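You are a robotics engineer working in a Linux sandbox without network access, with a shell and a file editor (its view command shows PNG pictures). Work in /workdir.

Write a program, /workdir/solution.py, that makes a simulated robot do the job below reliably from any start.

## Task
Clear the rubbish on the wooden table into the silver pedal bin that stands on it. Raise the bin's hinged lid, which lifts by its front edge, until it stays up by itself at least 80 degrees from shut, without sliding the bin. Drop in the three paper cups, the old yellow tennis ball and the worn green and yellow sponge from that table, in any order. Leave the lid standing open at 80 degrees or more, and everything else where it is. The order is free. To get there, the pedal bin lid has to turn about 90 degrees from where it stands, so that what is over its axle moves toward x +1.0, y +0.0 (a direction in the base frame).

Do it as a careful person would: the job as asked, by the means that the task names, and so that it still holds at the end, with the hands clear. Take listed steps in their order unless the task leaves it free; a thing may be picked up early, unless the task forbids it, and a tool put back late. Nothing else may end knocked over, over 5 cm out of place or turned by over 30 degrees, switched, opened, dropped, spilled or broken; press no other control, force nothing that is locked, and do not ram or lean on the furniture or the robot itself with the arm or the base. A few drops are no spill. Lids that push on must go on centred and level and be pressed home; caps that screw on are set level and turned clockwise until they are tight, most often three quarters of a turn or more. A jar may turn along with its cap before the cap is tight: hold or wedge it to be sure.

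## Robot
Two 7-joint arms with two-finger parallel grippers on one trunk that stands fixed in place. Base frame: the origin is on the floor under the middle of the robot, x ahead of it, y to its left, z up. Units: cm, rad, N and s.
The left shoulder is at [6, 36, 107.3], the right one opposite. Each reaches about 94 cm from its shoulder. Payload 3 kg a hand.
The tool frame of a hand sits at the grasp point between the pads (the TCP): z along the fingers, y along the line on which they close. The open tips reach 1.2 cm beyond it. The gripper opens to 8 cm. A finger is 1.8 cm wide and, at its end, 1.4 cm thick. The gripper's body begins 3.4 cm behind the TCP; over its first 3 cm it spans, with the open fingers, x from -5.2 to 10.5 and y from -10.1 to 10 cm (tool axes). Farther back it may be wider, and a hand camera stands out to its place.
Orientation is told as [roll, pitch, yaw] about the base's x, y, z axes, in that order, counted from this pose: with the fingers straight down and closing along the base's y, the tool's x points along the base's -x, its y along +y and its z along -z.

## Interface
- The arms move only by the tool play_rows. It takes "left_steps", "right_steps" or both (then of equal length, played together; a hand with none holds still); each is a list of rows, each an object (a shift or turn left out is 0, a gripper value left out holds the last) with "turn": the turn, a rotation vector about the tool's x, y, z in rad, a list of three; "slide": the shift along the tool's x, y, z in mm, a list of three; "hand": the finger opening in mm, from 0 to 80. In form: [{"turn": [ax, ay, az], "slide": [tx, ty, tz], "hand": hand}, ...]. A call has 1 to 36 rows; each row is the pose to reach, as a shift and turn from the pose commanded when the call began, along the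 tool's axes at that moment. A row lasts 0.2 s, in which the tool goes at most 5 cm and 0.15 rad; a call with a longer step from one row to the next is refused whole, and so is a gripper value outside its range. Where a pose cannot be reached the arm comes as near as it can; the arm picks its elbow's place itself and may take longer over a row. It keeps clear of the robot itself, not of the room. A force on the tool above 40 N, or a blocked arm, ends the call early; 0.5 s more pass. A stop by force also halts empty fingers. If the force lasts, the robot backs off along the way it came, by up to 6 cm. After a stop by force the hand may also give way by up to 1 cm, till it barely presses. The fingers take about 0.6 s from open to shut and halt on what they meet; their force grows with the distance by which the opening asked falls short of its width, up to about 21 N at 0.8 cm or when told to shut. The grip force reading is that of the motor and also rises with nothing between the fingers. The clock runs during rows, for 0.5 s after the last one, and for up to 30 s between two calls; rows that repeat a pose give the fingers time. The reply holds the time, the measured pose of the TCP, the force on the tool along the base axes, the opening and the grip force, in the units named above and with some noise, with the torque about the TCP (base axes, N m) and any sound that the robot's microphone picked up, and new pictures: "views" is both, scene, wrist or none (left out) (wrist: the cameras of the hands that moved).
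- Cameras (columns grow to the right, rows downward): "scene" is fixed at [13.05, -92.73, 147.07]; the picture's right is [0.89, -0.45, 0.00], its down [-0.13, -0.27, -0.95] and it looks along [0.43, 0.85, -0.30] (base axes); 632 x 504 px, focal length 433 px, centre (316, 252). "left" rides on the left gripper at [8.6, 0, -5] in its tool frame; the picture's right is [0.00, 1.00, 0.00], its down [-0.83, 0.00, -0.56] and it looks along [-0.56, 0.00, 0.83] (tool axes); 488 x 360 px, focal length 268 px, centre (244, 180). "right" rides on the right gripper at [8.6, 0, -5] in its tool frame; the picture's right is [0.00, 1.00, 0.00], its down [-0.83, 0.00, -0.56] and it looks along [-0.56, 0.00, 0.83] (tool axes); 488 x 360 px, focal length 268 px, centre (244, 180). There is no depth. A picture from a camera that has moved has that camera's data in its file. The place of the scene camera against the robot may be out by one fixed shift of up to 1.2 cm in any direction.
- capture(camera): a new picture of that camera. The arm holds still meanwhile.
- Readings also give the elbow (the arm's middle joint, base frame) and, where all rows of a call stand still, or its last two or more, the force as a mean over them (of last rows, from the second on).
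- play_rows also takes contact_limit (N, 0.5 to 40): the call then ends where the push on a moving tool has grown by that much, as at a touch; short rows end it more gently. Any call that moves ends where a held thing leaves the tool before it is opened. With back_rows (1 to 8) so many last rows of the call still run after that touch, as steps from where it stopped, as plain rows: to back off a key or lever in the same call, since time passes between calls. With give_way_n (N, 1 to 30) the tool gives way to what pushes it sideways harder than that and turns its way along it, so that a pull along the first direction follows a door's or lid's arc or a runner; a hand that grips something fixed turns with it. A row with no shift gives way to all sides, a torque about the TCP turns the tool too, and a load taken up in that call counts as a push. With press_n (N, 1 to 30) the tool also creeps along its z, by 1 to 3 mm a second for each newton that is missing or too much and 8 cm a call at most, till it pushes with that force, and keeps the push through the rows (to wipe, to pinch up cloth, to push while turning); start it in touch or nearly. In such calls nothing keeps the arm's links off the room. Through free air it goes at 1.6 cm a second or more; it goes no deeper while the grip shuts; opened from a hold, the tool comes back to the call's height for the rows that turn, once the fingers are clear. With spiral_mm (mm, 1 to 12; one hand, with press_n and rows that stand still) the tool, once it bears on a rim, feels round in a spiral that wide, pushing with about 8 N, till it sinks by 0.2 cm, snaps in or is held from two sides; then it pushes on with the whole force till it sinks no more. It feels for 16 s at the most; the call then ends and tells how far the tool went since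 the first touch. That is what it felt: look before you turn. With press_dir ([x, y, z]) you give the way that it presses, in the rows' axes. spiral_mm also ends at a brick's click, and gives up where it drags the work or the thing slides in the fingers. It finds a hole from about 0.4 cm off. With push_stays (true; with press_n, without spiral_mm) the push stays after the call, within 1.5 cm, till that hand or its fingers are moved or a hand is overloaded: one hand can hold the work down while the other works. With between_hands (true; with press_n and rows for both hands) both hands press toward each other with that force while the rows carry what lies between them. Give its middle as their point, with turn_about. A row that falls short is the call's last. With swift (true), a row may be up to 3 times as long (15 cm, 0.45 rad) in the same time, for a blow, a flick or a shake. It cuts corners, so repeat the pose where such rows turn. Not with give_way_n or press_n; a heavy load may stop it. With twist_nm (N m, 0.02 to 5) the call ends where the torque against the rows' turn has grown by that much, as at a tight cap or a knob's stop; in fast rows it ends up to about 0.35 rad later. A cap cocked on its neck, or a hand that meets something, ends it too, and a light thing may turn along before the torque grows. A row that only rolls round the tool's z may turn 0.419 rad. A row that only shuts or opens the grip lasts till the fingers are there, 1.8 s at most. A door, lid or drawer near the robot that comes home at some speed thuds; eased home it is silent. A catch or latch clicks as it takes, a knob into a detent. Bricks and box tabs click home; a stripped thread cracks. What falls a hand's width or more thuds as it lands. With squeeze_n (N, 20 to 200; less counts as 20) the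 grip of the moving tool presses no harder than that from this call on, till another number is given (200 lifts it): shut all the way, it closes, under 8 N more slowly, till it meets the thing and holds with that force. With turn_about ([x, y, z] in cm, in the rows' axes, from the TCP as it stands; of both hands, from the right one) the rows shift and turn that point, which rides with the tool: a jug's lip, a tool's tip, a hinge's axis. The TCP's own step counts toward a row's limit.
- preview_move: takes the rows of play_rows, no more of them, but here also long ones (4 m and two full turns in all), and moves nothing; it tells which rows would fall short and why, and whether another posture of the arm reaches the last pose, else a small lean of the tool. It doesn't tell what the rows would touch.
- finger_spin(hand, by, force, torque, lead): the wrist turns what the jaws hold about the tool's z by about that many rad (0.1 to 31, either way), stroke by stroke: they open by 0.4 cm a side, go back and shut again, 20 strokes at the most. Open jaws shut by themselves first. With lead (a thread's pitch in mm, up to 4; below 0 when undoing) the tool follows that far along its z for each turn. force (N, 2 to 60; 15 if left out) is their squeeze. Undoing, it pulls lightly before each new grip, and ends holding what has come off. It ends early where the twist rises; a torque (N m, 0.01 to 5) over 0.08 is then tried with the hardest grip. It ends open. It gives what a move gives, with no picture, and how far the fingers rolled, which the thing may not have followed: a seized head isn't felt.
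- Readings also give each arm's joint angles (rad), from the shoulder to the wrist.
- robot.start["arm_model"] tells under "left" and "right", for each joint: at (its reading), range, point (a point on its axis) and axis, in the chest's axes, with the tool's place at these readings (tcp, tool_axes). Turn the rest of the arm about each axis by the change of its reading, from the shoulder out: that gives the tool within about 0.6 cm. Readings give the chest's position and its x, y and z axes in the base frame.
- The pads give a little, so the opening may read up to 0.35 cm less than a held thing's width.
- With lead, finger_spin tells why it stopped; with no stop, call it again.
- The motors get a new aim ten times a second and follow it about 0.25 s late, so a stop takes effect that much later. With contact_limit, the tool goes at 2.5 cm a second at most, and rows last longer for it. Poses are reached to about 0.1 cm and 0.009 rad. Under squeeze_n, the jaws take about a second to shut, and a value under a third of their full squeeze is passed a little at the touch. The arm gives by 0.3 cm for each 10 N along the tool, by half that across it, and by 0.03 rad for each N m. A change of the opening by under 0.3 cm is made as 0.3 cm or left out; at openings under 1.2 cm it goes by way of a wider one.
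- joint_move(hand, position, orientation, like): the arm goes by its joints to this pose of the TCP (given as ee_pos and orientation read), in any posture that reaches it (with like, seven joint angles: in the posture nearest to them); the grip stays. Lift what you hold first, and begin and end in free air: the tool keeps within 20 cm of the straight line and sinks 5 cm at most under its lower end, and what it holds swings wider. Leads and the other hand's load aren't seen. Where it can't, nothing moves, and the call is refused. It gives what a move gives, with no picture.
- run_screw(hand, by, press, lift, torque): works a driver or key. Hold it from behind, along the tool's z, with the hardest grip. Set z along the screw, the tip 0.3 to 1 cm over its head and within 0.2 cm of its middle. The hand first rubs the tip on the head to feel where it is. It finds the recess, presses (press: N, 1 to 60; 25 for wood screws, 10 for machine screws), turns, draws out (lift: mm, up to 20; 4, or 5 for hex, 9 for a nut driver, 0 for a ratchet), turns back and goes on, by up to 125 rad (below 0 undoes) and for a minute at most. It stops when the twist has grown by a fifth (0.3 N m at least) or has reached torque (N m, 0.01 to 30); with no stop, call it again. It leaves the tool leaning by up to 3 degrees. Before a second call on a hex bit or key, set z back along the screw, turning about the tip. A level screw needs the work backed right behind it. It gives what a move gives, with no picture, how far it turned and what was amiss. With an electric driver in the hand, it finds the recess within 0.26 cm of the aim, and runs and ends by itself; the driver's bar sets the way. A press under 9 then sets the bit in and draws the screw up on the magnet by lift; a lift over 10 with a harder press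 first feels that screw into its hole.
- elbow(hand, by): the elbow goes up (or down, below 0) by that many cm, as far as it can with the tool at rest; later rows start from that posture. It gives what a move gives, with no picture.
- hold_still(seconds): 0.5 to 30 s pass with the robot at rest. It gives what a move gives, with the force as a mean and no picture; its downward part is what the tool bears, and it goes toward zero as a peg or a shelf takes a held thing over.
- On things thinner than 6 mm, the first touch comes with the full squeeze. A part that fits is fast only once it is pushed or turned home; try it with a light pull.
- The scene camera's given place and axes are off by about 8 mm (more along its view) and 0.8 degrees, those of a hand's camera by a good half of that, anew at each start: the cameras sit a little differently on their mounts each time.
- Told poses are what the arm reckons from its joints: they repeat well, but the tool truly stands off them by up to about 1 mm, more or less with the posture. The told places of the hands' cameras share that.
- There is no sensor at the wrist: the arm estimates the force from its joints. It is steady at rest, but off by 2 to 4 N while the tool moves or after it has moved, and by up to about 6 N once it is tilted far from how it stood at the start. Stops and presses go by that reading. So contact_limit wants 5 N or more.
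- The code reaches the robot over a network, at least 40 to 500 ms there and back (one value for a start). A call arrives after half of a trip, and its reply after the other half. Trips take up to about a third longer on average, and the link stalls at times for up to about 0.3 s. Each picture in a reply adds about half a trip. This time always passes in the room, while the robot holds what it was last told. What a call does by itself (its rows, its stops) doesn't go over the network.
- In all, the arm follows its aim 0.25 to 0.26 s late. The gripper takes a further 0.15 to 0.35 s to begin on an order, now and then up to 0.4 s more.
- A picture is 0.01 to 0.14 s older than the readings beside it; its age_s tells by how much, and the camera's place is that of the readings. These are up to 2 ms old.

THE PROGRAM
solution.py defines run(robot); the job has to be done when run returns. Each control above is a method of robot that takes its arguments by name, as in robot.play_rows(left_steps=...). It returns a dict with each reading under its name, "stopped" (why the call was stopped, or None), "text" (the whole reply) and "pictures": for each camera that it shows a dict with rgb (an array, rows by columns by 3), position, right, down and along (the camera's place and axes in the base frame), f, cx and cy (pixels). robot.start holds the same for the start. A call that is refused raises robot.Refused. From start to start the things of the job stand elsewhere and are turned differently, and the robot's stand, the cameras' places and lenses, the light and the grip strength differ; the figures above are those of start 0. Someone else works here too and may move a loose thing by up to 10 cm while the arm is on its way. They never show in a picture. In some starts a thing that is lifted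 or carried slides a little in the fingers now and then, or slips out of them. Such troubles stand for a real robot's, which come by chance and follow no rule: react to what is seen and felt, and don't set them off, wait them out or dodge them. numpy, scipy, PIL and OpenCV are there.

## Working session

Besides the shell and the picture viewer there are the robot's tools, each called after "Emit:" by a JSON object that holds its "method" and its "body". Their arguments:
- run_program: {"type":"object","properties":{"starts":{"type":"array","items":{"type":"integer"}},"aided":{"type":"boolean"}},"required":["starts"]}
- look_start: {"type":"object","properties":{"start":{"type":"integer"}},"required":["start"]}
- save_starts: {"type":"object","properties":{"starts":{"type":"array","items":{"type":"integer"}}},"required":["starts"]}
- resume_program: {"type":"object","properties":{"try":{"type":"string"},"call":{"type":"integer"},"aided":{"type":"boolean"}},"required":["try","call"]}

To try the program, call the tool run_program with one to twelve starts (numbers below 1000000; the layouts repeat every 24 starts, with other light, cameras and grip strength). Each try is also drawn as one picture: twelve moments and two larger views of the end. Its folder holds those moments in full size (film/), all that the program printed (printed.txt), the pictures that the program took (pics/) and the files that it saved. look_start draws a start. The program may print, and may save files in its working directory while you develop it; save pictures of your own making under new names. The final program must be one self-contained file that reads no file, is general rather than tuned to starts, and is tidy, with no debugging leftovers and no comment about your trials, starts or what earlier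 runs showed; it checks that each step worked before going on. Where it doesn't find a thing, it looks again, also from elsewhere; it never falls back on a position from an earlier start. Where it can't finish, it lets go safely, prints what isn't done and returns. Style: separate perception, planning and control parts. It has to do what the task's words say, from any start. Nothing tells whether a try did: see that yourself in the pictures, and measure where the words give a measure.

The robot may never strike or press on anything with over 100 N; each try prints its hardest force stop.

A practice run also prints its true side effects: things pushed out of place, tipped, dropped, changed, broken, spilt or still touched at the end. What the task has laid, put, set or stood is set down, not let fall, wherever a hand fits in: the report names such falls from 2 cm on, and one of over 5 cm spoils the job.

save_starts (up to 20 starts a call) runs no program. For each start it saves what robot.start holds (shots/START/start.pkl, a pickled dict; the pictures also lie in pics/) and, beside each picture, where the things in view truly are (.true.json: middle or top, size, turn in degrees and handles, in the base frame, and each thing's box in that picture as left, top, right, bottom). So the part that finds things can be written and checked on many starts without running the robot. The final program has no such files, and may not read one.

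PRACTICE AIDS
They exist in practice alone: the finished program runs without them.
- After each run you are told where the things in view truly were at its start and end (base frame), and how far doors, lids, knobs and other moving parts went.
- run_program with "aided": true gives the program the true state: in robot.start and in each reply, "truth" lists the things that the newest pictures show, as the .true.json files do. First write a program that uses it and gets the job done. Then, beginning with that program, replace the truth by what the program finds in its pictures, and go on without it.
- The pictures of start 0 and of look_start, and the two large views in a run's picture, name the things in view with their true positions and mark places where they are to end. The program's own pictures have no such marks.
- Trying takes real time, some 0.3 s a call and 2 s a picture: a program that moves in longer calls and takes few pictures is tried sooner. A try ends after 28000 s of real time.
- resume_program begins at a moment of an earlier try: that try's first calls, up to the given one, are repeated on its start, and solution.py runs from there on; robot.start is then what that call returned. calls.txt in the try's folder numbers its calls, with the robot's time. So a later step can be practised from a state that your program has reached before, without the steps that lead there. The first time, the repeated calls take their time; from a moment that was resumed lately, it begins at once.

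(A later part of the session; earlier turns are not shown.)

```bash
cd /workdir/dev; ls; cat build.sh; wc -l p0_head.py p1_see.py p2_plan.py p3_ctl.py p4_job.py
```

```text
R_look.pkl
a.txt
b.txt
base.py
build.sh
c1.py
c2.py
c3.py
c4.py
c5.py
cache2_010_start0.pkl
cache2_011_start1.pkl
cache2_011_start12.pkl
cache2_011_start13.pkl
cache2_011_start14.pkl
cache2_011_start15.pkl
cache2_011_start18.pkl
cache2_015_start1.pkl
cache2_015_start11.pkl
cache2_015_start16.pkl
cache2_015_start17.pkl
cache2_015_start18.pkl
cache2_015_start19.pkl
cache2_015_start37.pkl
cache2_015_start6.pkl
cache2_016_start26.pkl
cache2_016_start27.pkl
cache2_016_start28.pkl
cache2_016_start29.pkl
cache2_016_start31.pkl
cache2_016_start32.pkl
cache2_020_start48.pkl
cache2_020_start49.pkl
cache2_020_start54.pkl
cache2_020_start57.pkl
cache2_020_start58.pkl
cache2_020_start59.pkl
cache2_020_start60.pkl
cache2_020_start61.pkl
cache2_022_start100.pkl
cache2_022_start101.pkl
cache2_022_start102.pkl
cache2_022_start103.pkl
cache2_022_start104.pkl
cache2_022_start105.pkl
cache2_022_start106.pkl
cache2_022_start107.pkl
cache2_022_start96.pkl
cache2_022_start97.pkl
cache2_022_start98.pkl
cache2_022_start99.pkl
cache2_035_start194.pkl
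cache2_037_start206.pkl
cache2_042_start617.pkl
data.py
dbg.py
devtail.py
dg.py
dg2.py
dg3.py
dg4.py
e1.py
e2.py
e3.py
e4.py
e5.py
e6.py
e7.py
f1.py
f2.py
final_v1.py
g1.py
g2.py
g3.py
g4.py
g5.py
g6.py
grips.py
h1.py
h2.py
h3.py
k.py
l1.py
l2.py
latch.py
lidcut.py
lying0.txt
m0.png
m1.png
m2.png
m3.png
m4.png
mc.py
mc2.py
mont.py
o1.txt
o2.txt
ov.py
ov2.py
p0_head.py
p1_see.py
p1_v2.py
p1_v3.py
p1_v5.py
p2_plan.py
p2_tmp.py
p2_v1.py
p2_v2.py
p2_v3.py
p2_v4.py
p2_v5.py
p2_v6.py
p3_ctl.py
p3_v2.py
p3_v3.py
p4_job.py
p4_v2.py
p4_v3.py
p4_v4.py
p4_v5.py
p4_v6.py
post.py
probe.py
putback.py
rows.pkl
s.png
see.py
sheet.py
slip.py
slipball.py
slipcup.py
spy.py
t1.py
t10.py
t11.py
t12.py
t13.py
t14.py
t15.py
t16.py
t17.py
t18.py
t2.py
t3.py
t4.py
t5.py
t6.py
t7.py
t8.py
t9.py
tp.py
tr.py
v1.py
v2.py
v3.py
v4.py
v5.py
v6.py
v7.py
v8.py
v9.py
world.py
z.png
z.py
#!/bin/sh
# build.sh [extra files]: concatenates the parts into solution.py
cd /workdir/dev
python3 - "$@" <<'P'
import sys
parts=[open(f).read().strip('\n') for f in ['p0_head.py','p1_see.py','p2_plan.py','p3_ctl.py','p4_job.py']+sys.argv[1:]]
src='\n\n\n'.join(parts)+'\n'; compile(src,'s','exec'); open('/workdir/solution.py','w').write(src); print(len(src.split('\n')),'lines')
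P
  139 p0_head.py
  395 p1_see.py
  451 p2_plan.py
   87 p3_ctl.py
  328 p4_job.py
 1400 total
```

```bash
cd /workdir/dev; cat p0_head.py; cat p2_plan.py
```

```text
"""Raise the pedal bin's lid and drop the rubbish from the table into the bin.

The program has four parts: perception (pictures to poses), planning (poses to collision-free
tool paths), control (paths to calls of the robot) and the job that ties them together.
Lengths are in cm, angles in rad and places in the base frame unless a name says otherwise.
"""
from dataclasses import dataclass, replace
from itertools import product

import cv2
import numpy as np
from scipy import ndimage, optimize
from scipy.spatial.transform import Rotation

# ======================================================================================
# The things of the job, and geometry shared by all parts
# ======================================================================================

RUBBISH = {"cup": 3, "ball": 1, "sponge": 1}
HANDS = ("left", "right")
SIDE = {"left": 1.0, "right": -1.0}

TABLE_Z = 76.0
BIN_RADIUS, BIN_HEIGHT = 12.5, 34.5
RIM_Z = TABLE_Z + BIN_HEIGHT
HINGE_BACK, HINGE_Z = 12.5, RIM_Z + 0.4
TAB_REACH, TAB_WIDTH = 26.8, 7.1            # from the hinge to the tab's front edge; across it
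CUP_HEIGHT, CUP_MOUTH, CUP_FOOT = 11.2, 4.45, 3.0
BALL_RADIUS = 3.3
SPONGE_HALF = np.array([4.7, 3.15, 1.6])

LID_SHUT, LID_ENOUGH, LID_AIM = np.radians([8, 83, 89])

UP = np.array([0.0, 0.0, 1.0])
FINGERS_DOWN = np.diag([-1.0, 1.0, -1.0])
COMPASS = np.array([[np.cos(a), np.sin(a), 0.0] for a in np.radians(range(0, 360, 15))])


def unit(v):
    return v / np.linalg.norm(v, axis=-1, keepdims=True)


def level(azimuth):
    """The level unit vector at that azimuth."""
    return np.stack([np.cos(azimuth), np.sin(azimuth), np.zeros_like(azimuth)], axis=-1)


def azimuth_of(v):
    return np.arctan2(v[..., 1], v[..., 0])


def turn(vector):
    """The matrices of rotation vectors, of any leading shape."""
    vector = np.array(vector, float)
    return Rotation.from_rotvec(vector.reshape(-1, 3)).as_matrix().reshape(*vector.shape, 3)


def turn_between(a, b):
    """The rotation vectors, in a's own axes, that take the frames a to the frames b."""
    change = np.swapaxes(a, -1, -2) @ b
    return Rotation.from_matrix(change.reshape(-1, 3, 3)).as_rotvec().reshape(change.shape[:-1])


def frame(z, y):
    """The frame, axes as columns, with that z axis and its y axis as near to y as can be."""
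    z = unit(np.asarray(z, float))
    x = unit(np.cross(y, z))
    return np.stack([x, np.cross(z, x), z], axis=-1)


def pointing(azimuth, pitch, roll=0.0):
    """Tool axes: the fingers lean by pitch from straight down toward azimuth, then roll."""
    return turn(azimuth * UP) @ turn([0, -pitch, 0]) @ FINGERS_DOWN @ turn(roll * UP)


def cup_radius(z):
    return np.interp(z, [-CUP_HEIGHT / 2, CUP_HEIGHT / 2], [CUP_FOOT, CUP_MOUTH])


@dataclass
class Pose:
    """A place and a frame; both may have leading axes that run over many poses."""
    place: np.ndarray
    axes: np.ndarray

    def __getitem__(self, index):
        return Pose(self.place[index], self.axes[index])

    def shifted(self, by):
        return Pose(self.place + by, self.axes)

    def backed(self, distance):
        return self.shifted(-distance * self.axes[..., 2])

    def to_base(self, points):
        return self.place[..., None, :] + np.asarray(points) @ np.swapaxes(self.axes, -1, -2)

    def to_own(self, points):
        return (points - self.place) @ self.axes

    def toward(self, other, share):
        return Pose(self.place + share * (other.place - self.place),
                    self.axes @ turn(share * turn_between(self.axes, other.axes)))

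    @staticmethod
    def stack(poses):
        return Pose(np.array([p.place for p in poses]), np.array([p.axes for p in poses]))


@dataclass
class Thing:
    """A piece of rubbish. A cup's z axis runs from foot to mouth, a sponge's x along its length."""
    kind: str
    pose: Pose
    score: float = 1.0


def apart(a, b):
    return np.linalg.norm(a.pose.place - b.pose.place)


@dataclass
class Bin:
    """The bin: the middle of its foot, the azimuth from its tab to its hinge, the lid's angle."""
    foot: np.ndarray
    heading: float
    lid_angle: float = 0.0

    @property
    def pose(self):
        return Pose(self.foot, turn(np.multiply.outer(self.heading, UP)))

    def lid(self, angle=None):
        """The lid's frame, at the hinge: the tab lies along -x and the dome is on the +z side."""
        angle = self.lid_angle if angle is None else angle
        hinge = self.pose.to_base([[HINGE_BACK, 0, HINGE_Z - TABLE_Z]])[..., 0, :]
        return Pose(hinge, self.pose.axes @ turn(np.multiply.outer(angle, [0, 1, 0])))


# ======================================================================================
# Planning
# ======================================================================================

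TIP_CORNER = np.array([-0.9, 0.0, 1.2])     # of the shut fingers, on the side away from the camera
LOOK_BACK = 13.0                            # how far before a grasp the hand stops to look
LIFT = 13.0                                 # how far a thing is lifted straight up
CARRY_Z = RIM_Z + 14.0
MIN_GAP = 0.5
OPEN, PINCH, LOOSE = 8.0, 4.5, 1.5          # finger openings: round a thing, round a cup's wall, close to it
CUP_SQUEEZE = 0.5                           # how far a cup's body may be pressed in

# The hand and the last link as balls in the tool's axes: x, y, z, radius.
HAND_BALLS = np.array(
    [[0, y, -5.9, 2.6] for y in np.linspace(-7.7, 7.7, 7)]
    + [[0, y, -4.9, 1.5] for y in (-8.9, 8.9)]
    + [[0, y, -8.6, 3.3] for y in np.linspace(-7.2, 7.2, 5)]
    + [[0, y, -12.5, 2.8] for y in (-6.5, 6.5)]
    + [[-3.0, 0, -6.8, 3.0], [5.5, 0, -7.8, 1.4], [9.2, 0, -6.0, 2.3]]
    + [[0, 0, z, 5.0] for z in (-13.0, -17.0, -21.0, -25.0)])


def finger_balls(opening):
    shut = np.array([[0, 0.7, 0.3, 1.0], [0, 1.4, -2.0, 1.3], [0, -0.7, 0.3, 1.0], [0, -1.4, -2.0, 1.3]])
    return shut + np.multiply.outer(opening / 2, np.sign(shut) * [0, 1, 0, 0])


def load_balls(thing, tool):
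    """The thing as balls in the axes of a tool that holds it."""
    balls = {"cup": [[0, 0, -3.0, 4.0], [0, 0, 0, 4.0], [0, 0, 3.0, 5.2]],
             "ball": [[0, 0, 0, BALL_RADIUS]],
             "sponge": [[-2.2, 0, 0, 4.2], [2.2, 0, 0, 4.2]]}[thing.kind]
    balls = np.array(balls, float)
    centres = (thing.pose.to_base(balls[:, :3]) - tool.place[..., None, :]) @ tool.axes
    return np.concatenate([centres, np.broadcast_to(balls[:, 3:], (*centres.shape[:-1], 1))], -1)


def outside_by(*excess):
    """The signed distance from a solid, given how far a point exceeds each of its extents."""
    excess = np.array(excess)
    return np.sqrt((np.maximum(excess, 0) ** 2).sum(0)) + np.minimum(excess.max(0), 0)


def distance_to_thing(thing, points):
    x, y, z = np.moveaxis(thing.pose.to_own(points), -1, 0)
    if thing.kind == "ball":
        return np.sqrt(x * x + y * y + z * z) - BALL_RADIUS
    if thing.kind == "sponge":
        return outside_by(*(np.abs(v) - half for v, half in zip((x, y, z), SPONGE_HALF)))
    return outside_by(np.hypot(x, y) - cup_radius(z), np.abs(z) - CUP_HEIGHT / 2)


def distance_to_bin(bin_, points):
    x, y, z = np.moveaxis(bin_.pose.to_own(points), -1, 0)
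    wall = outside_by(np.abs(np.hypot(x, y) - BIN_RADIUS + 0.6) - 0.6, z - BIN_HEIGHT)
    pedal = outside_by(np.abs(x + BIN_RADIUS + 2.0) - 3.0, np.abs(y) - 4.5, z - 4.3)
    return np.minimum(wall, pedal)


def is_over_mouth(bin_, point):
    """Whether what falls from that point drops into the bin well clear of its rim."""
    x, y, z = bin_.pose.to_own(point)
    return np.hypot(x, y) < BIN_RADIUS / 2 and z > BIN_HEIGHT / 2


def distance_to_lid(lid, points):
    x, y, z = np.moveaxis(lid.to_own(points), -1, 0)
    dome = outside_by(np.hypot(x + HINGE_BACK, y) - BIN_RADIUS, np.abs(z - 1.3) - 1.9)
    tab = outside_by(np.abs(x + TAB_REACH - 2) - 2, np.abs(y) - TAB_WIDTH / 2, np.abs(z) - 0.5)
    return np.minimum(dome, tab)


class Arm:
    """The kinematics of one arm, for many postures at once."""

    def __init__(self, hand, start):
        model, chest = start["arm_model"][hand], np.array(start["chest axes"])
        self.hand = hand
        self.zero = np.array(model["at"])
        self.low, self.high = np.array(model["range"]).T
        self.points = start["chest position"] + np.array(model["point"]) @ chest
        self.joint_axes = unit(np.array(model["axis"]) @ chest)
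        self.tool = Pose(start["chest position"] + np.array(model["tcp"]) @ chest,
                         (np.array(model["tool_axes"]) @ chest).T)
        self.shoulder = self.points[0]

    def forward(self, q):
        """The tool's pose, and a point and the direction of each joint's axis."""
        axes, shift = np.eye(3), np.zeros((*q.shape[:-1], 3))
        points, directions = [], []
        for i, (point, axis) in enumerate(zip(self.points, self.joint_axes)):
            points.append(axes @ point + shift)
            axes = axes @ turn((q[..., i, None] - self.zero[i]) * axis)
            directions.append(axes @ axis)
            shift = points[-1] - axes @ point
        tool = Pose(axes @ self.tool.place + shift, axes @ self.tool.axes)
        return tool, np.stack(points, -2), np.stack(directions, -2)

    def step(self, q, aim, rounds=2):
        """Postures at the aim by the least joint motion from q, which is how the robot moves."""
        for _ in range(rounds):
            tool, points, directions = self.forward(q)
            swing = np.cross(directions, tool.place[..., None, :] - points) / 100
            jacobian = np.concatenate([swing, directions], -1)
            error = np.concatenate([(aim.place - tool.place)[..., None] / 100,
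                                    tool.axes @ turn_between(tool.axes, aim.axes)[..., None]], -2)
            gram = np.swapaxes(jacobian, -1, -2) @ jacobian + 1e-5 * np.eye(6)
            q = q + np.clip((jacobian @ np.linalg.solve(gram, error))[..., 0], -0.6, 0.6)
        return q

    def follow(self, q, stations, steps):
        """The postures along straight legs through the stations; time is the second last axis."""
        here, track = self.forward(q)[0], []
        for station, count in zip(stations, steps):
            for share in np.arange(1, count + 1) / count:
                q = self.step(q, here.toward(station, share))
                track.append(q)
            here = station
        return np.stack(track, -2)

    def strain(self, track):
        """How near each track comes to a joint stop, a singularity or a full fold: 1 is too near."""
        stops = np.minimum(track - self.low, self.high - track).min(-1)
        elbow, shoulder = track[..., 3], np.hypot(track[..., 1], np.cos(track[..., 2]))
        jump = np.abs(np.diff(track, axis=-2)).max((-1, -2))
        worst = np.maximum.reduce([(0.5 - stops) / 0.42, (1.2 - elbow) / 0.45, (elbow - 2.5) / 0.45,
                                   (0.7 - shoulder) / 0.33])
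        return np.maximum(np.maximum(worst.max(-1), (jump - 0.3) / 0.4), 0)

    def link_balls(self, q):
        """The tool's pose, and the centres and radii of balls round the links before the hand."""
        tool, points, directions = self.forward(q)
        shoulder, upper, elbow, wrist = (points[..., i, :] for i in (0, 2, 3, 4))
        forearm = directions[..., 4, :] * np.sign(
            np.sum(directions[..., 4, :] * (wrist - elbow), -1, keepdims=True))
        elbow_axis, inward = directions[..., 3, :], -SIDE[self.hand] * directions[..., 5, :]
        balls = [((shoulder + upper) / 2, 6.5), (upper, 6.5),
                 (elbow - 6 * elbow_axis, 6.8), (elbow + 6 * elbow_axis, 6.8)]
        balls += [(wrist - back * forearm + aside * inward, radius) for back, aside, radius in
                  ((31, 0, 6.3), (24, 0, 6), (17, 5, 5), (9, 8, 4.5), (0, 8, 5.8), (0, 1, 5.8))]
        return tool, np.stack([b[0] for b in balls], -2), np.array([b[1] for b in balls])

    def balls(self, q):
        """Centres and radii for the whole arm but its fingers."""
        tool, centres, radii = self.link_balls(q)
        return (np.concatenate([centres, tool.to_base(HAND_BALLS[:, :3])], -2),
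                np.concatenate([radii, HAND_BALLS[:, 3]]))

    def ready_pose(self):
        """Where the hand waits, out of the other's way, with its half of the table in view."""
        return Pose(self.shoulder + [25, 0, 35], pointing(0.0, 0.0))

    def aside_pose(self):
        """Where the hand leaves the other the room over the whole table."""
        swing = 0.9 * SIDE[self.hand]
        return Pose(self.shoulder + 27 * level(swing) + 37 * UP, pointing(swing, 0.0))

    def search_poses(self):
        """Poses that show the table's front edge, its side and what is behind the bin."""
        place, side = self.ready_pose().place, SIDE[self.hand]
        return [Pose(place + [8, -8 * side, -4], pointing(-0.3 * side, -0.35)),
                Pose(place + [5, 5 * side, 0], pointing(0.6 * side, 0.0)),
                Pose(place + [20, 15 * side, -5], pointing(-0.8 * side, 0.05))]

    def ready_postures(self):
        """The postures at the ready pose with the elbow upright, swung in and swung out."""
        seeds = np.array([[swing, -0.7, -swing, 1.6, -swing / 2, 2.2, 0.0]
                          for swing in (0.0, 0.5, -0.5, 1.0)])
        return self.step(seeds, self.ready_pose(), rounds=15)

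    def with_each_ready_posture(self, indices):
        ready = self.ready_postures()
        return np.repeat(indices, len(ready)), np.tile(ready, (len(indices), 1))


@dataclass
class Scene:
    """All that one arm has to keep clear of."""
    bin: Bin
    things: list
    clutter: object
    other_arm: tuple

    def gap(self, centres, radii, lid=True, table=True):
        """The least gap of each set of balls to the bin, its lid, the rubbish and the table."""
        distances = [distance_to_bin(self.bin, centres)]
        distances += [distance_to_thing(thing, centres) for thing in self.things]
        if lid:
            distances.append(distance_to_lid(self.bin.lid(), centres))
        if table:
            distances.append(centres[..., 2] - TABLE_Z)
        return (np.minimum.reduce(distances) - radii).min(-1)

    def clutter_gap(self, centres, radii):
        return (self.clutter.distance(centres) - radii).min(-1)

    def robot_gap(self, arm, centres, radii):
        """The least gap to the other arm, the camera post and the feet of both arms."""
        x, y, z = np.moveaxis(centres, -1, 0)
        post = outside_by(np.hypot(x + 14, y) - 9, z - 150) - radii
        out, up = np.hypot(x - arm.shoulder[0], np.abs(y) - abs(arm.shoulder[1])), z - arm.shoulder[2]
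        feet = np.minimum(outside_by(out - 9, up), np.hypot(out, up) - 13) - radii
        gap = np.minimum(post.min(-1), feet[..., 6:].min(-1))
        for centre, radius in zip(*self.other_arm):
            if radius > 3.2:
                between = np.linalg.norm(centres - centre, axis=-1) - radii - radius
                gap = np.minimum(gap, between.min(-1) - 3)
        return gap


def gap_cost(gap, wanted=4.0):
    """Nothing for a wide gap, more and more for a narrow one, infinite for too narrow a one."""
    return np.where(gap < MIN_GAP, np.inf, 8 * np.maximum(1 - gap / wanted, 0) ** 3)


def clutter_cost(gap):
    """The clutter map overstates what stands about, so entering it is dear but not ruled out."""
    return 0.8 * np.maximum(2.5 - gap, 0) + 2.0 * np.maximum(-gap, 0)


def track_cost(arm, track, scene, lid=True):
    """What the arm risks on each track."""
    centres, radii = arm.balls(track)
    strain = arm.strain(track)
    return (np.where(strain > 1, np.inf, 2 * strain ** 2)
            + gap_cost(scene.gap(centres, radii, lid).min(-1))
            + gap_cost(scene.robot_gap(arm, centres, radii).min(-1))
            + clutter_cost(scene.clutter_gap(centres, radii).min(-1))
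            + 0.1 * np.abs(np.diff(track, axis=-2)).sum(-2).max(-1))


def links_stay_clear(arm, scene, posture, stations):
    """Whether the arm's links touch nothing on the way from this posture through the stations."""
    _, centres, radii = arm.link_balls(arm.follow(posture, stations, [4] * len(stations)))
    return scene.gap(centres, radii).min() > 0


@dataclass
class Route:
    """Tool poses to pass in straight legs, from a posture of one arm."""
    hand: str
    posture: np.ndarray
    stations: list
    cost: float
    end_posture: np.ndarray
    opening: float = 0.0


def lid_stations(bin_, azimuths, pitches):
    """Poses of the shut fingertips: over, before and under the tab, along its arc, then away."""
    def by_tab(angle, under, below):
        share = angle / LID_AIM
        axes = pointing(*(first + share * (last - first) for first, last in (azimuths, pitches)))
        below += abs(axes[:, 2] @ bin_.pose.axes[:, 1]) * share
        corner = bin_.lid(angle).to_base([[under - TAB_REACH, 0, -below]])[0]
        return Pose(corner - axes @ TIP_CORNER, axes)

    before, hook = (by_tab(bin_.lid_angle, under, 2.5) for under in (-4.0, 1.1))
    arc = [by_tab(angle, 1.1, 0.2) for angle in np.linspace(bin_.lid_angle, LID_AIM, 16)]
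    front = by_tab(0.0, -4.0, 2.5)
    over = Pose(front.place + 15 * UP, pointing(azimuths[0], 0.4))
    return [over, before, hook, *arc, arc[-1].backed(14), front.shifted(22 * UP)]


def plan_lid(arm, scene):
    """The best way for this arm to raise the lid, or None."""
    bin_ = scene.bin
    outward = azimuth_of(bin_.lid().place - arm.shoulder) - bin_.heading
    styles = list(product(np.radians([-20, -10, 0, 10, 20]), [0, 0.5 * outward, outward],
                          np.radians([50, 58, 66]), np.radians([65, 80, 95])))
    routes = [lid_stations(bin_, bin_.heading + np.array(style[:2]), style[2:]) for style in styles]
    oddness = np.subtract(styles, [0, 0, 1.05, 1.4]) ** 2 @ [4, 1, 4, 1]
    index, postures = arm.with_each_ready_posture(range(len(routes)))
    stations = [Pose.stack(poses)[index] for poses in zip(*routes)]
    track = arm.follow(postures, stations, [8, 4, 1] + [1] * 16 + [3, 5])
    cost = oddness[index] + track_cost(arm, track, scene, lid=False)
    cost += gap_cost(scene.gap(*arm.balls(track[:, :12])).min(-1), 2.0)
    best = np.argmin(cost)
    if np.isinf(cost[best]):
        return None
    return Route(arm.hand, postures[best], routes[index[best]], cost[best], track[best, -1])


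@dataclass
class Hold:
    """Pads closing along a line through a point, the fingers going in along a way to a depth past it."""
    point: np.ndarray
    closing: np.ndarray
    way: np.ndarray
    depth: float
    cost: float = 0.0
    opening: float = OPEN
    leans: tuple = (0, -8, 8)


def holds_for(thing):
    centre, (x, y, z) = thing.pose.place, thing.pose.axes.T
    if thing.kind == "ball":
        return [Hold(centre, closing, -UP, -0.35, leans=(0, -10, 10, -20, 20)) for closing in COMPASS[:12]]
    if thing.kind == "sponge":
        return [Hold(centre + along * x + 0.3 * UP, turn(skew * UP) @ np.cross(UP, x), -UP, 0,
                     0.1 * along ** 2 + 5 * abs(skew))
                for along, skew in product((0, -1.5, 1.5, -3, 3), (0, -0.2, 0.2))]
    end = CUP_HEIGHT / 2 - 1.3
    if z[2] < -0.7:
        return [Hold(centre - end * z, closing, -UP, 0.5) for closing in COMPASS[:12]]
    by_rim = [Hold(centre + end * z + (CUP_MOUTH - 0.3) * out, out, -z, depth, cost, PINCH, (-5, -15, 5))
              for out in COMPASS @ thing.pose.axes.T for depth, cost in ((0.8, 0), (0.0, 0.6))]
    by_body = [Hold(centre + along * z, turn(skew * UP) @ np.cross(UP, z), -UP, depth,
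                    3 + 0.3 * abs(along + 3) + 5 * abs(skew) - depth, leans=(0, -10, 10, -20, 20))
               for along, skew, depth in product((-4.5, -3.2, -2), (0, -0.2, 0.2), (-0.3, -0.8))]
    return by_rim if z[2] > 0.7 else by_rim + by_body


def grasps_for(thing):
    """Tool poses that can hold the thing, and for each a cost and the opening to come with."""
    rows = [(hold.point, flip * hold.closing, hold.way, hold.depth, hold.opening, flip * lean, pitch,
             hold.cost + 1.5 * pitch ** 2 + 8 * (lean - np.radians(hold.leans[0])) ** 2)
            for hold in holds_for(thing)
            for flip, pitch, lean in product((1, -1), np.radians(range(-50, 51, 10)), np.radians(hold.leans))]
    point, closing, way, depth, opening, lean, pitch, cost = map(np.array, zip(*rows))
    axes = frame(way, closing) @ turn(np.outer(lean, [1, 0, 0])) @ turn(np.outer(pitch, [0, 1, 0]))
    return Pose(point, axes).backed(-depth[:, None]), cost, opening


def grip_width(thing, grasp, opening):
    """What the fingers are to shut to: all the way, except round a cup's body, which they would crush."""
    if thing.kind == "cup" and opening == OPEN:
        return 2 * cup_radius(thing.pose.to_own(grasp.place)[2]) - CUP_SQUEEZE
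    return 0.0


def room_making_shift(bin_, thing):
    """How far to draw a standing cup off the bin, so that it doesn't push the bin as it is pinched."""
    if thing.kind != "cup" or thing.pose.axes[2, 2] < 0.7:
        return None
    gap = distance_to_bin(bin_, thing.pose.to_base(WHOLE["cup"].points)).min()
    return (2.5 - gap) * level(azimuth_of(thing.pose.place - bin_.foot)) if gap < 1.5 else None


def grasp_cost(scene, thing, grasps, opening):
    """What the hand alone risks on the last stretch to each grasp."""
    fingers = finger_balls(opening)
    gap, finger_gap, clutter_gap = np.inf, np.inf, np.inf
    for pose in (grasps, grasps.backed(3), grasps.backed(7)):
        hand, tips = pose.to_base(HAND_BALLS[:, :3]), pose.to_base(fingers[..., :3])
        gap = np.minimum(gap, scene.gap(hand, HAND_BALLS[:, 3]))
        finger_gap = np.minimum(finger_gap, scene.gap(tips, fingers[..., 3], table=False))
        clutter_gap = np.minimum(clutter_gap, scene.clutter_gap(hand, HAND_BALLS[:, 3]))
    own_gap = (distance_to_thing(thing, grasps.to_base(HAND_BALLS[:, :3])) - HAND_BALLS[:, 3]).min(-1)
    tips_z = grasps.to_base(fingers[..., :3])[..., 2] - fingers[..., 3]
    sound = (own_gap > 0.2) & (tips_z.min(-1) > TABLE_Z + 0.4)
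    return (np.where(sound, 0, np.inf) + gap_cost(gap) + gap_cost(finger_gap, 2.0)
            + clutter_cost(clutter_gap))


def staging_pose(arm, bin_, grasp):
    """High over a grasp, within easy reach and to the side of the bin."""
    flat = np.array([1.0, 1.0, 0.0])
    out = (grasp.place - arm.shoulder) * flat
    place = arm.shoulder * flat + unit(out) * np.clip(np.linalg.norm(out, axis=-1, keepdims=True), 36, 58)
    aside = (place - bin_.foot) * flat
    place = bin_.foot * flat + unit(aside) * np.maximum(np.linalg.norm(aside, axis=-1, keepdims=True), 27)
    return Pose(place + CARRY_Z * UP, grasp.axes)


def pick_stations(arm, bin_, grasp):
    """Staging pose, looking pose, grasp, lifted a little, staging pose."""
    staging = staging_pose(arm, bin_, grasp)
    return [staging, grasp.backed(LOOK_BACK), grasp, grasp.shifted(LIFT * UP), staging]


def pick_routes(arm, scene, thing, grasps, hand_costs, openings):
    """The few best of the routes to these grasps."""
    index, postures = arm.with_each_ready_posture(range(len(openings)))
    stations = pick_stations(arm, scene.bin, grasps[index])
    track = arm.follow(postures, stations, [8, 7, 2, 2, 7])
    cost = hand_costs[index] + track_cost(arm, track, scene)
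    tools = arm.forward(track[:, 16:])[0]
    load = load_balls(thing, grasps[index])[:, None]
    gap = replace(scene, things=[]).gap(tools.to_base(load[..., :3]), load[..., 3], table=False)
    cost += np.where(gap.min(-1) < np.minimum(gap[:, 0] - 0.3, -1), np.inf, 0)
    return [Route(arm.hand, postures[i], [s[i] for s in stations], cost[i], track[i, -1], openings[index[i]])
            for i in np.argsort(cost)[:5] if cost[i] < np.inf]


def plan_picks(arm, scene, thing, batch=100):
    """Routes on which this arm picks the thing up, the best first. The scene lacks that thing."""
    grasps, style, openings = grasps_for(thing)
    hand_costs = style + grasp_cost(scene, thing, grasps, openings)
    wrist = grasps.backed(20.7).place - arm.shoulder
    stretch = np.hypot(np.hypot(wrist[:, 0], wrist[:, 1]) - 8.8, wrist[:, 2])
    rank = (hand_costs + np.maximum(stretch - 67, 0) + np.maximum(28 - stretch, 0)
            + 0.3 * np.linalg.norm(turn_between(arm.ready_pose().axes, grasps.axes), axis=-1))
    promising = [i for i in np.argsort(rank) if rank[i] < np.inf and stretch[i] < 76][:4 * batch]
    routes = []
    for first in range(0, len(promising), batch):
        chosen = promising[first:first + batch]
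        if routes and routes[0].cost < rank[chosen[0]] + 5:
            break
        routes += pick_routes(arm, scene, thing, grasps[chosen], hand_costs[chosen], openings[chosen])
        routes.sort(key=lambda route: route.cost)
    return routes[:5]


def plan_drop(arm, scene, posture, load, opening):
    """The best route from this posture to let the load go low over the bin's mouth, or None."""
    foot = scene.bin.foot
    outward = azimuth_of(foot - arm.shoulder)
    axes = np.array([pointing(outward + swing, pitch, roll) for swing, pitch, roll in product(
        (-0.5, 0.0, 0.5), np.radians([5, 20, 32, 44]), np.radians(np.arange(0, 360, 30)))])
    middle = (load[0, :3] + load[-1, :3]) / 2
    mouth = foot - 1.5 * level(scene.bin.heading) + BIN_HEIGHT * UP
    release = Pose(mouth - axes @ middle, axes)
    hand = np.vstack([HAND_BALLS, finger_balls(opening)])
    rise = RIM_Z + 2.0 - (release.to_base(hand[:, :3])[..., 2] - hand[:, 3]).min(-1)
    release = release.shifted(rise[:, None] * UP)
    lowest = (release.to_base(load[:, :3])[..., 2] - load[:, 3]).min(-1)
    over = release.shifted(np.maximum(RIM_Z + 4.5 - lowest, 2.0)[:, None] * UP)
    start = arm.forward(posture)[0]
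    outside = Pose(over.place - 9 * level(outward), over.axes)
    stations = [outside, over, release]
    track = arm.follow(np.tile(posture, (len(axes), 1)), stations, [8, 2, 2])
    load_gap = scene.gap(arm.forward(track)[0].to_base(load[:, :3]), load[:, 3]).min(-1)
    cost = (track_cost(arm, track, scene) + gap_cost(load_gap, 2.5) + 0.1 * rise
            + 0.6 * np.linalg.norm(turn_between(start.axes, axes), axis=-1)
            + 3 * (1 + axes[:, 2, 2]))
    best = np.argmin(cost)
    if np.isinf(cost[best]):
        return None
    return Route(arm.hand, posture, [s[best] for s in stations], cost[best], track[best, -1])


def plan_disposal(arm, scene, thing, skip=0):
    """The best pick route for the thing, after so many are skipped, that a drop can follow, or None."""
    routes = plan_picks(arm, scene, thing)
    for route in routes[skip:] + routes[:skip]:
        drop = plan_drop(arm, scene, route.end_posture, load_balls(thing, route.stations[2]), route.opening)
        if drop:
            return replace(route, cost=route.cost + drop.cost)
    return None


def following(pose, thing, seen):
    """The pose carried along from where the thing was to where it is seen, or None if that is far."""
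    was, now = thing.pose.axes, seen.pose.axes
    alike = [now, turn(np.pi * UP) @ now] if thing.kind == "sponge" else [frame(now[:, 2], was[:, 1])]
    change = max((axes @ was.T for axes in alike), key=np.trace)
    if apart(thing, seen) > 2.5 or np.linalg.norm(turn_between(np.eye(3), change)) > 0.3:
        return None
    return Pose(seen.pose.place + change @ (pose.place - thing.pose.place), change @ pose.axes)
```

```bash
cd /workdir/dev; cat p3_ctl.py p4_job.py
```

```text
# ======================================================================================
# Control
# ======================================================================================

ROW_TURN = 0.13
ROWS_PER_CALL = 36
EMPTY_WIDTH, EMPTY_FORCE = 0.1, 0.8         # cm and N that empty fingers at rest stay under


class Hands:
    """Moves the arms and keeps the newest readings."""

    def __init__(self, robot):
        self.robot = robot
        self.reading = robot.start

    def pose(self, hand):
        angles = Rotation.from_euler("xyz", self.reading[hand + "_orientation"])
        return Pose(np.array(self.reading[hand + "_ee_pos"], float), angles.as_matrix() @ FINGERS_DOWN)

    def posture(self, hand):
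        return np.array(self.reading[hand + "_joint angles"], float)

    def width(self, hand):
        return self.reading[hand + "_width"]

    def picture(self, hand):
        return self.robot.capture(camera=hand)["pictures"][hand]

    def is_at(self, hand, pose):
        here = self.pose(hand)
        return (np.linalg.norm(here.place - pose.place) < 1.0
                and np.linalg.norm(turn_between(here.axes, pose.axes)) < 0.06)

    def play(self, hand, poses, opening=None, **options):
        here = self.pose(hand)
        rows = [{"slide": (10 * here.to_own(pose.place)).tolist(),
                 "turn": turn_between(here.axes, pose.axes).tolist()} for pose in poses]
        if opening is not None:
            rows = [dict(row, hand=10 * opening) for row in rows]
        try:
            self.reading = self.robot.play_rows(**{hand + "_steps": rows}, **options)
        except self.robot.Refused:
            return False
        return not self.reading["stopped"]

    def move(self, hand, stations, pace=4.5, eased=True, **options):
        """Go through the stations in straight legs, at most pace cm a row. True on arrival."""
        poses, here = [], self.pose(hand)
        for station in stations:
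            rows = max(np.linalg.norm(station.place - here.place) / pace,
                       np.linalg.norm(turn_between(here.axes, station.axes)) / ROW_TURN, 0.5)
            count = int(np.ceil(rows * (1.5 if eased else 1.0)))
            shares = np.arange(1, count + 1) / count
            poses += [here.toward(station, s * s * (3 - 2 * s) if eased else s) for s in shares]
            here = station
        for first in range(0, len(poses), ROWS_PER_CALL):
            part = poses[first:first + ROWS_PER_CALL]
            if not self.play(hand, part, **options) or not self.is_at(hand, part[-1]):
                return False
        return True

    def grip(self, hand, opening=None):
        """Stand still while the fingers go to that opening, or settle on the last one."""
        for _ in range(2):
            if self.play(hand, [self.pose(hand)] * 2, opening):
                return

    def holds_something(self, hand):
        return self.width(hand) > EMPTY_WIDTH and self.reading[hand + "_finger_force"] > EMPTY_FORCE

    def stopped_by_slip(self):
        return "left the tool" in (self.reading["stopped"] or "")

    def take_posture(self, hand, pose, posture):
        """Go by the joints to that pose in that posture. True on arrival."""
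        if self.is_at(hand, pose) and np.abs(self.posture(hand) - posture).max() < 0.08:
            return True
        angles = Rotation.from_matrix(pose.axes @ FINGERS_DOWN).as_euler("xyz")
        try:
            self.reading = self.robot.joint_move(hand=hand, position=pose.place.tolist(),
                                                 orientation=angles.tolist(), like=posture.tolist())
        except self.robot.Refused:
            return False
        return self.is_at(hand, pose)


# ======================================================================================
# The job
# ======================================================================================

TOUCH = 8.0                 # N; a careful move ends at this push
SAME_PLACE = 3.0            # sightings closer than this are of one thing at one place
LID_TRIES, PICK_TRIES, TRIES_AT_ONE_PLACE = 4, 24, 6


class Setback(Exception):
    """A step has not worked out: the hand is to withdraw, and the table to be looked at afresh."""


class Job:
    def __init__(self, robot):
        self.hands = Hands(robot)
        self.arms = {hand: Arm(hand, robot.start) for hand in HANDS}
        self.calibrations = {hand: Calibration() for hand in HANDS}
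        self.bin, self.things, self.clutter = None, [], None
        self.seen_closely = []
        self.due = dict(RUBBISH)
        self.failures = []
        self.way_out = []

    def run(self):
        """Do the job and return what is left undone, in words."""
        for hand in HANDS:
            self.calibrate(hand)
        if not self.locate_bin():
            return ["the bin was not found, so nothing was moved"]
        if not self.open_lid():
            return ["the lid could not be raised, so the rubbish is still on the table"]
        self.clear_table()
        undone = [f"a {thing.kind} is still on the table" for thing in self.things]
        for kind, count in self.due.items():
            missing = count - sum(thing.kind == kind for thing in self.things)
            undone += missing * [f"a {kind} is no longer on the table but was not seen to go into the bin"]
        return undone + ([] if self.open_lid() else ["the lid does not stand open"])

    # Moving

    def go(self, hand, stations, way_out, **options):
        """Move, keeping the stations by which the hand would get clear from this stretch."""
        self.way_out = way_out
        if not self.hands.move(hand, stations, **options):
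            raise Setback(f"the {hand} hand did not get where it was sent")

    def carry(self, hand, stations, way_out, **options):
        """Move with a thing in the fingers, and go on where it stirs in them but stays held."""
        self.way_out = way_out
        for _ in range(3):
            arrived = self.hands.move(hand, stations, **options)
            slip = self.hands.stopped_by_slip()
            if slip:
                self.hands.grip(hand)
            if not self.hands.holds_something(hand) or not (arrived or slip):
                break
            if arrived:
                return
        raise Setback(f"the {hand} hand did not get its load where it was sent")

    def set_out(self, route):
        if not self.hands.take_posture(route.hand, self.arms[route.hand].ready_pose(), route.posture):
            raise Setback(f"the {route.hand} arm did not take its posture")

    def withdraw(self, hand):
        """Go by the way out to the ready pose."""
        arm = self.arms[hand]
        self.hands.move(hand, self.way_out)
        self.way_out = []
        self.hands.move(hand, [arm.ready_pose()], opening=OPEN)
        self.hands.take_posture(hand, arm.ready_pose(), arm.ready_postures()[0])

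    def attempt(self, step, route, *arguments):
        """Carry out a step along a route and withdraw. True if the step worked."""
        try:
            self.set_out(route)
            step(route, *arguments)
            return True
        except Setback as setback:
            print(f"Setback: {setback}.")
            return False
        finally:
            self.withdraw(route.hand)

    def scene(self, hand, without=None):
        other = HANDS[1 - HANDS.index(hand)]
        return Scene(self.bin, [thing for thing in self.things if thing is not without], self.clutter,
                     self.arms[other].balls(self.hands.posture(other)))

    # Looking

    def view(self, hand):
        return View(self.hands.picture(hand), self.hands.pose(hand), self.hands.width(hand),
                    self.calibrations[hand])

    def look(self, hand):
        return self.view(hand).without_fingers()

    def calibrate(self, hand):
        first = self.view(hand)
        self.withdraw(hand)
        second = self.view(hand)
        self.calibrations[hand] = Calibration(find_mount([first, second]), find_wood(second))

    def look_from(self, hand, poses):
        views = []
        for pose in poses:
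            self.hands.move(hand, [pose])
            views.append(self.look(hand))
        self.withdraw(hand)
        return views

    def table_views(self, widely=False):
        views = [self.look(hand) for hand in HANDS]
        for hand in HANDS if widely else ():
            views += self.look_from(hand, self.arms[hand].search_poses())
        return views

    def locate_bin(self):
        for widely in (False, True):
            self.bin, score = find_bin(self.table_views(widely))
            if score > FOUND["bin"]:
                return True
        return False

    def survey(self, widely=False):
        """Find anew where the bin, the rubbish and the clutter are. Returns the views."""
        views = self.table_views(widely)
        bin_, score = refind_bin(views[:2], self.bin, 11)
        if score > FOUND["bin"] and np.linalg.norm(bin_.foot - self.bin.foot) > 2:
            self.bin = bin_
        things = find_rubbish(views, self.bin)
        if widely:
            things = [find_leaning(views, self.bin, thing) for thing in things]
        self.things = [self.surest_sighting(thing) for thing in things]
        self.clutter = Clutter(views[:2], self.bin, self.things)
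        return views

    def surest_sighting(self, thing):
        """The last close sighting of a thing, if it agrees with the survey's or fits better."""
        for close in reversed(self.seen_closely):
            if (close.kind == thing.kind and apart(thing, close) < SAME_PLACE
                    and (following(thing.pose, thing, close) or close.score > thing.score)):
                return close
        return thing

    def forget(self, thing):
        self.seen_closely = [close for close in self.seen_closely if apart(thing, close) > SAME_PLACE]

    def look_closely(self, hand, thing):
        self.forget(thing)
        seen = find_again(self.look(hand), thing)
        if seen:
            self.seen_closely.append(seen)
        return seen

    def measure_lid(self):
        """Find the lid's angle from two slanting views of the bin. Returns the views."""
        views = []
        for hand, arm in self.arms.items():
            place = arm.ready_pose().place
            toward_hinge = azimuth_of(self.bin.lid().place - place)
            views += self.look_from(hand, [Pose(place, pointing(toward_hinge, 0.45))])
        angle = find_lid_angle(views, self.bin)
        self.bin = replace(self.bin, lid_angle=angle)
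        print(f"The lid stands at {np.degrees(angle):.0f} degrees.")
        return views

    # The lid

    def open_lid(self):
        """See to it that the lid stands open. True if it does."""
        tried = []
        views = self.measure_lid()
        while self.bin.lid_angle < LID_ENOUGH and len(tried) < LID_TRIES:
            views += self.survey()
            self.bin = refind_bin(views, self.bin, 2.5, swing=0.03)[0]
            routes = [route for hand, arm in self.arms.items() if (route := plan_lid(arm, self.scene(hand)))]
            if not routes:
                break
            route = min(routes, key=lambda route: route.cost + 3 * tried.count(route.hand))
            tried.append(route.hand)
            self.attempt(self.raise_lid, route)
            views = self.measure_lid()
        return self.bin.lid_angle >= LID_ENOUGH

    def raise_lid(self, route):
        """Hook the shut fingertips under the lid's tab and carry it along its arc."""
        hand, over = route.hand, route.stations[0]
        self.go(hand, [over], [], opening=0.0)
        bin_ = find_tab(self.look(hand), self.bin) if self.bin.lid_angle < LID_SHUT else self.bin
        if not bin_:
            raise Setback("the lid's tab is not where it was seen before")
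        shift, self.bin = bin_.foot - self.bin.foot, bin_
        before, hook, *arc, backed, clear = (station.shifted(shift) for station in route.stations[1:])
        self.go(hand, [before], [over])
        self.go(hand, [hook], [before, over], contact_limit=TOUCH)
        if not self.hands.move(hand, arc, pace=1.5, eased=False):
            self.way_out = [self.hands.pose(hand).backed(10), clear]
            raise Setback("the lid did not go all the way")
        self.way_out = [backed, clear]

    # The rubbish

    def clear_table(self):
        """Dispose of one thing after another until a survey shows no more that can be reached."""
        widely = False
        for _ in range(PICK_TRIES):
            if not mouth_is_open(self.survey(widely), self.bin) and not self.open_lid():
                return
            choice = self.choose()
            if choice:
                route, thing = choice
                widely = not self.attempt(self.dispose_of, route, thing)
                if widely:
                    self.failures.append((route.hand, thing))
            elif widely or max(self.due.values()) <= 0:
                return
            else:
                widely = True
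        self.survey()

    def failures_at(self, thing, hands=HANDS):
        return sum(hand in hands and apart(thing, other) < SAME_PLACE for hand, other in self.failures)

    def choose(self):
        """The next thing, from the front of the table to the back, and a route for it; or None."""
        for thing in sorted(self.things, key=lambda thing: (self.failures_at(thing), thing.pose.place[0])):
            routes = [plan_disposal(arm, self.scene(hand, thing), thing, self.failures_at(thing, [hand]))
                      for hand, arm in self.arms.items()]
            tries = TRIES_AT_ONE_PLACE if self.due[thing.kind] > 0 else 2
            if any(routes) and self.failures_at(thing) < tries:
                return min(filter(None, routes), key=lambda route: route.cost
                           + 2 * self.failures_at(thing, [route.hand])), thing
        return None

    def approach(self, route, thing):
        """Bring the fingers to the thing, looking twice on the way. Returns the thing and the grasp."""
        hand, (staging, _, grasp, *_) = route.hand, route.stations
        scene = self.scene(hand, thing)
        self.go(hand, [staging], [], opening=route.opening)
        self.check_room(scene, route, thing, grasp)
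        way_out = [staging]
        self.go(hand, [staging.toward(grasp.backed(LOOK_BACK), 0.65)], way_out)
        for distance in (LOOK_BACK, LOOK_BACK / 2):
            self.go(hand, [grasp.backed(distance)], way_out, contact_limit=TOUCH)
            way_out = [grasp.backed(LOOK_BACK), staging]
            seen = self.look_closely(hand, thing)
            grasp = seen and following(grasp, thing, seen)
            if not grasp:
                raise Setback(f"the {thing.kind} is not where it was seen before")
            thing = seen
            self.check_room(scene, route, thing, grasp, distance)
        self.go(hand, [grasp.backed(5), grasp], way_out, contact_limit=TOUCH)
        return thing, grasp

    def check_room(self, scene, route, thing, grasp, distance=LOOK_BACK):
        """Make sure that the hand and the arm, as it really stands, have room for the rest of the pick."""
        arm, posture = self.arms[route.hand], self.hands.posture(route.hand)
        stations = [grasp.backed(distance), grasp, grasp.shifted(LIFT * UP), route.stations[0]]
        if (np.isinf(grasp_cost(scene, thing, grasp, route.opening))
                or not links_stay_clear(arm, scene, posture, stations)):
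            raise Setback(f"there is too little room at the {thing.kind}")

    def take(self, route, thing, grasp):
        hand, shift = route.hand, room_making_shift(self.bin, thing)
        self.forget(thing)
        if shift is not None:
            self.hands.grip(hand, LOOSE)
            self.hands.move(hand, [grasp.shifted(shift)], contact_limit=TOUCH)
        self.hands.grip(hand, grip_width(thing, grasp, route.opening))
        if not self.hands.holds_something(hand):
            self.hands.grip(hand, route.opening)
            raise Setback(f"the fingers missed the {thing.kind}")

    def dispose_of(self, route, thing):
        hand, staging = route.hand, route.stations[0]
        scene = self.scene(hand, thing)
        thing, grasp = self.approach(route, thing)
        self.take(route, thing, grasp)
        lifted, load = grasp.shifted(LIFT * UP), load_balls(thing, grasp)
        try:
            self.carry(hand, [lifted], [lifted, staging], pace=3.0)
            self.carry(hand, [staging], [staging])
            drop = plan_drop(self.arms[hand], scene, self.hands.posture(hand), load, route.opening)
            if not drop:
                raise Setback("there is no way to the bin")
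            outside, over, release = drop.stations
            self.carry(hand, [outside], [staging])
            self.carry(hand, [over, release], [over, outside, staging])
        except Setback:
            self.hands.grip(hand)
            if self.hands.holds_something(hand):
                self.put_back(hand, lifted, grasp, route)
                raise
            if is_over_mouth(self.bin, self.hands.pose(hand).to_base(load[:, :3]).mean(0)):
                self.due[thing.kind] -= 1
            raise Setback(f"the {thing.kind} slipped out of the fingers")
        self.let_go(hand, release, over, route.opening)
        self.way_out = [outside, staging]
        self.due[thing.kind] -= 1
        print(f"Dropped a {thing.kind} into the bin.")

    def let_go(self, hand, release, over, opening):
        """Open the fingers over the bin, and again if the thing has stayed on one of them."""
        for opening in (opening, OPEN, OPEN):
            self.hands.move(hand, [release])
            self.hands.grip(hand, opening)
            self.hands.move(hand, [over])
            self.hands.grip(hand, 0.0)
            if not self.hands.holds_something(hand):
                return

    def put_back(self, hand, lifted, grasp, route):
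        """Set what the hand holds down where it was taken from."""
        self.hands.move(hand, self.way_out + [lifted, grasp.shifted(4 * UP)])
        self.hands.move(hand, [grasp], contact_limit=TOUCH)
        self.hands.grip(hand, route.opening)
        self.way_out = [grasp.backed(LOOK_BACK), route.stations[0]]


def run(robot):
    undone = Job(robot).run()
    if undone:
        print(f"Not done: {'; '.join(undone)}.")
    else:
        print("The rubbish is in the bin and the lid stands open.")
```

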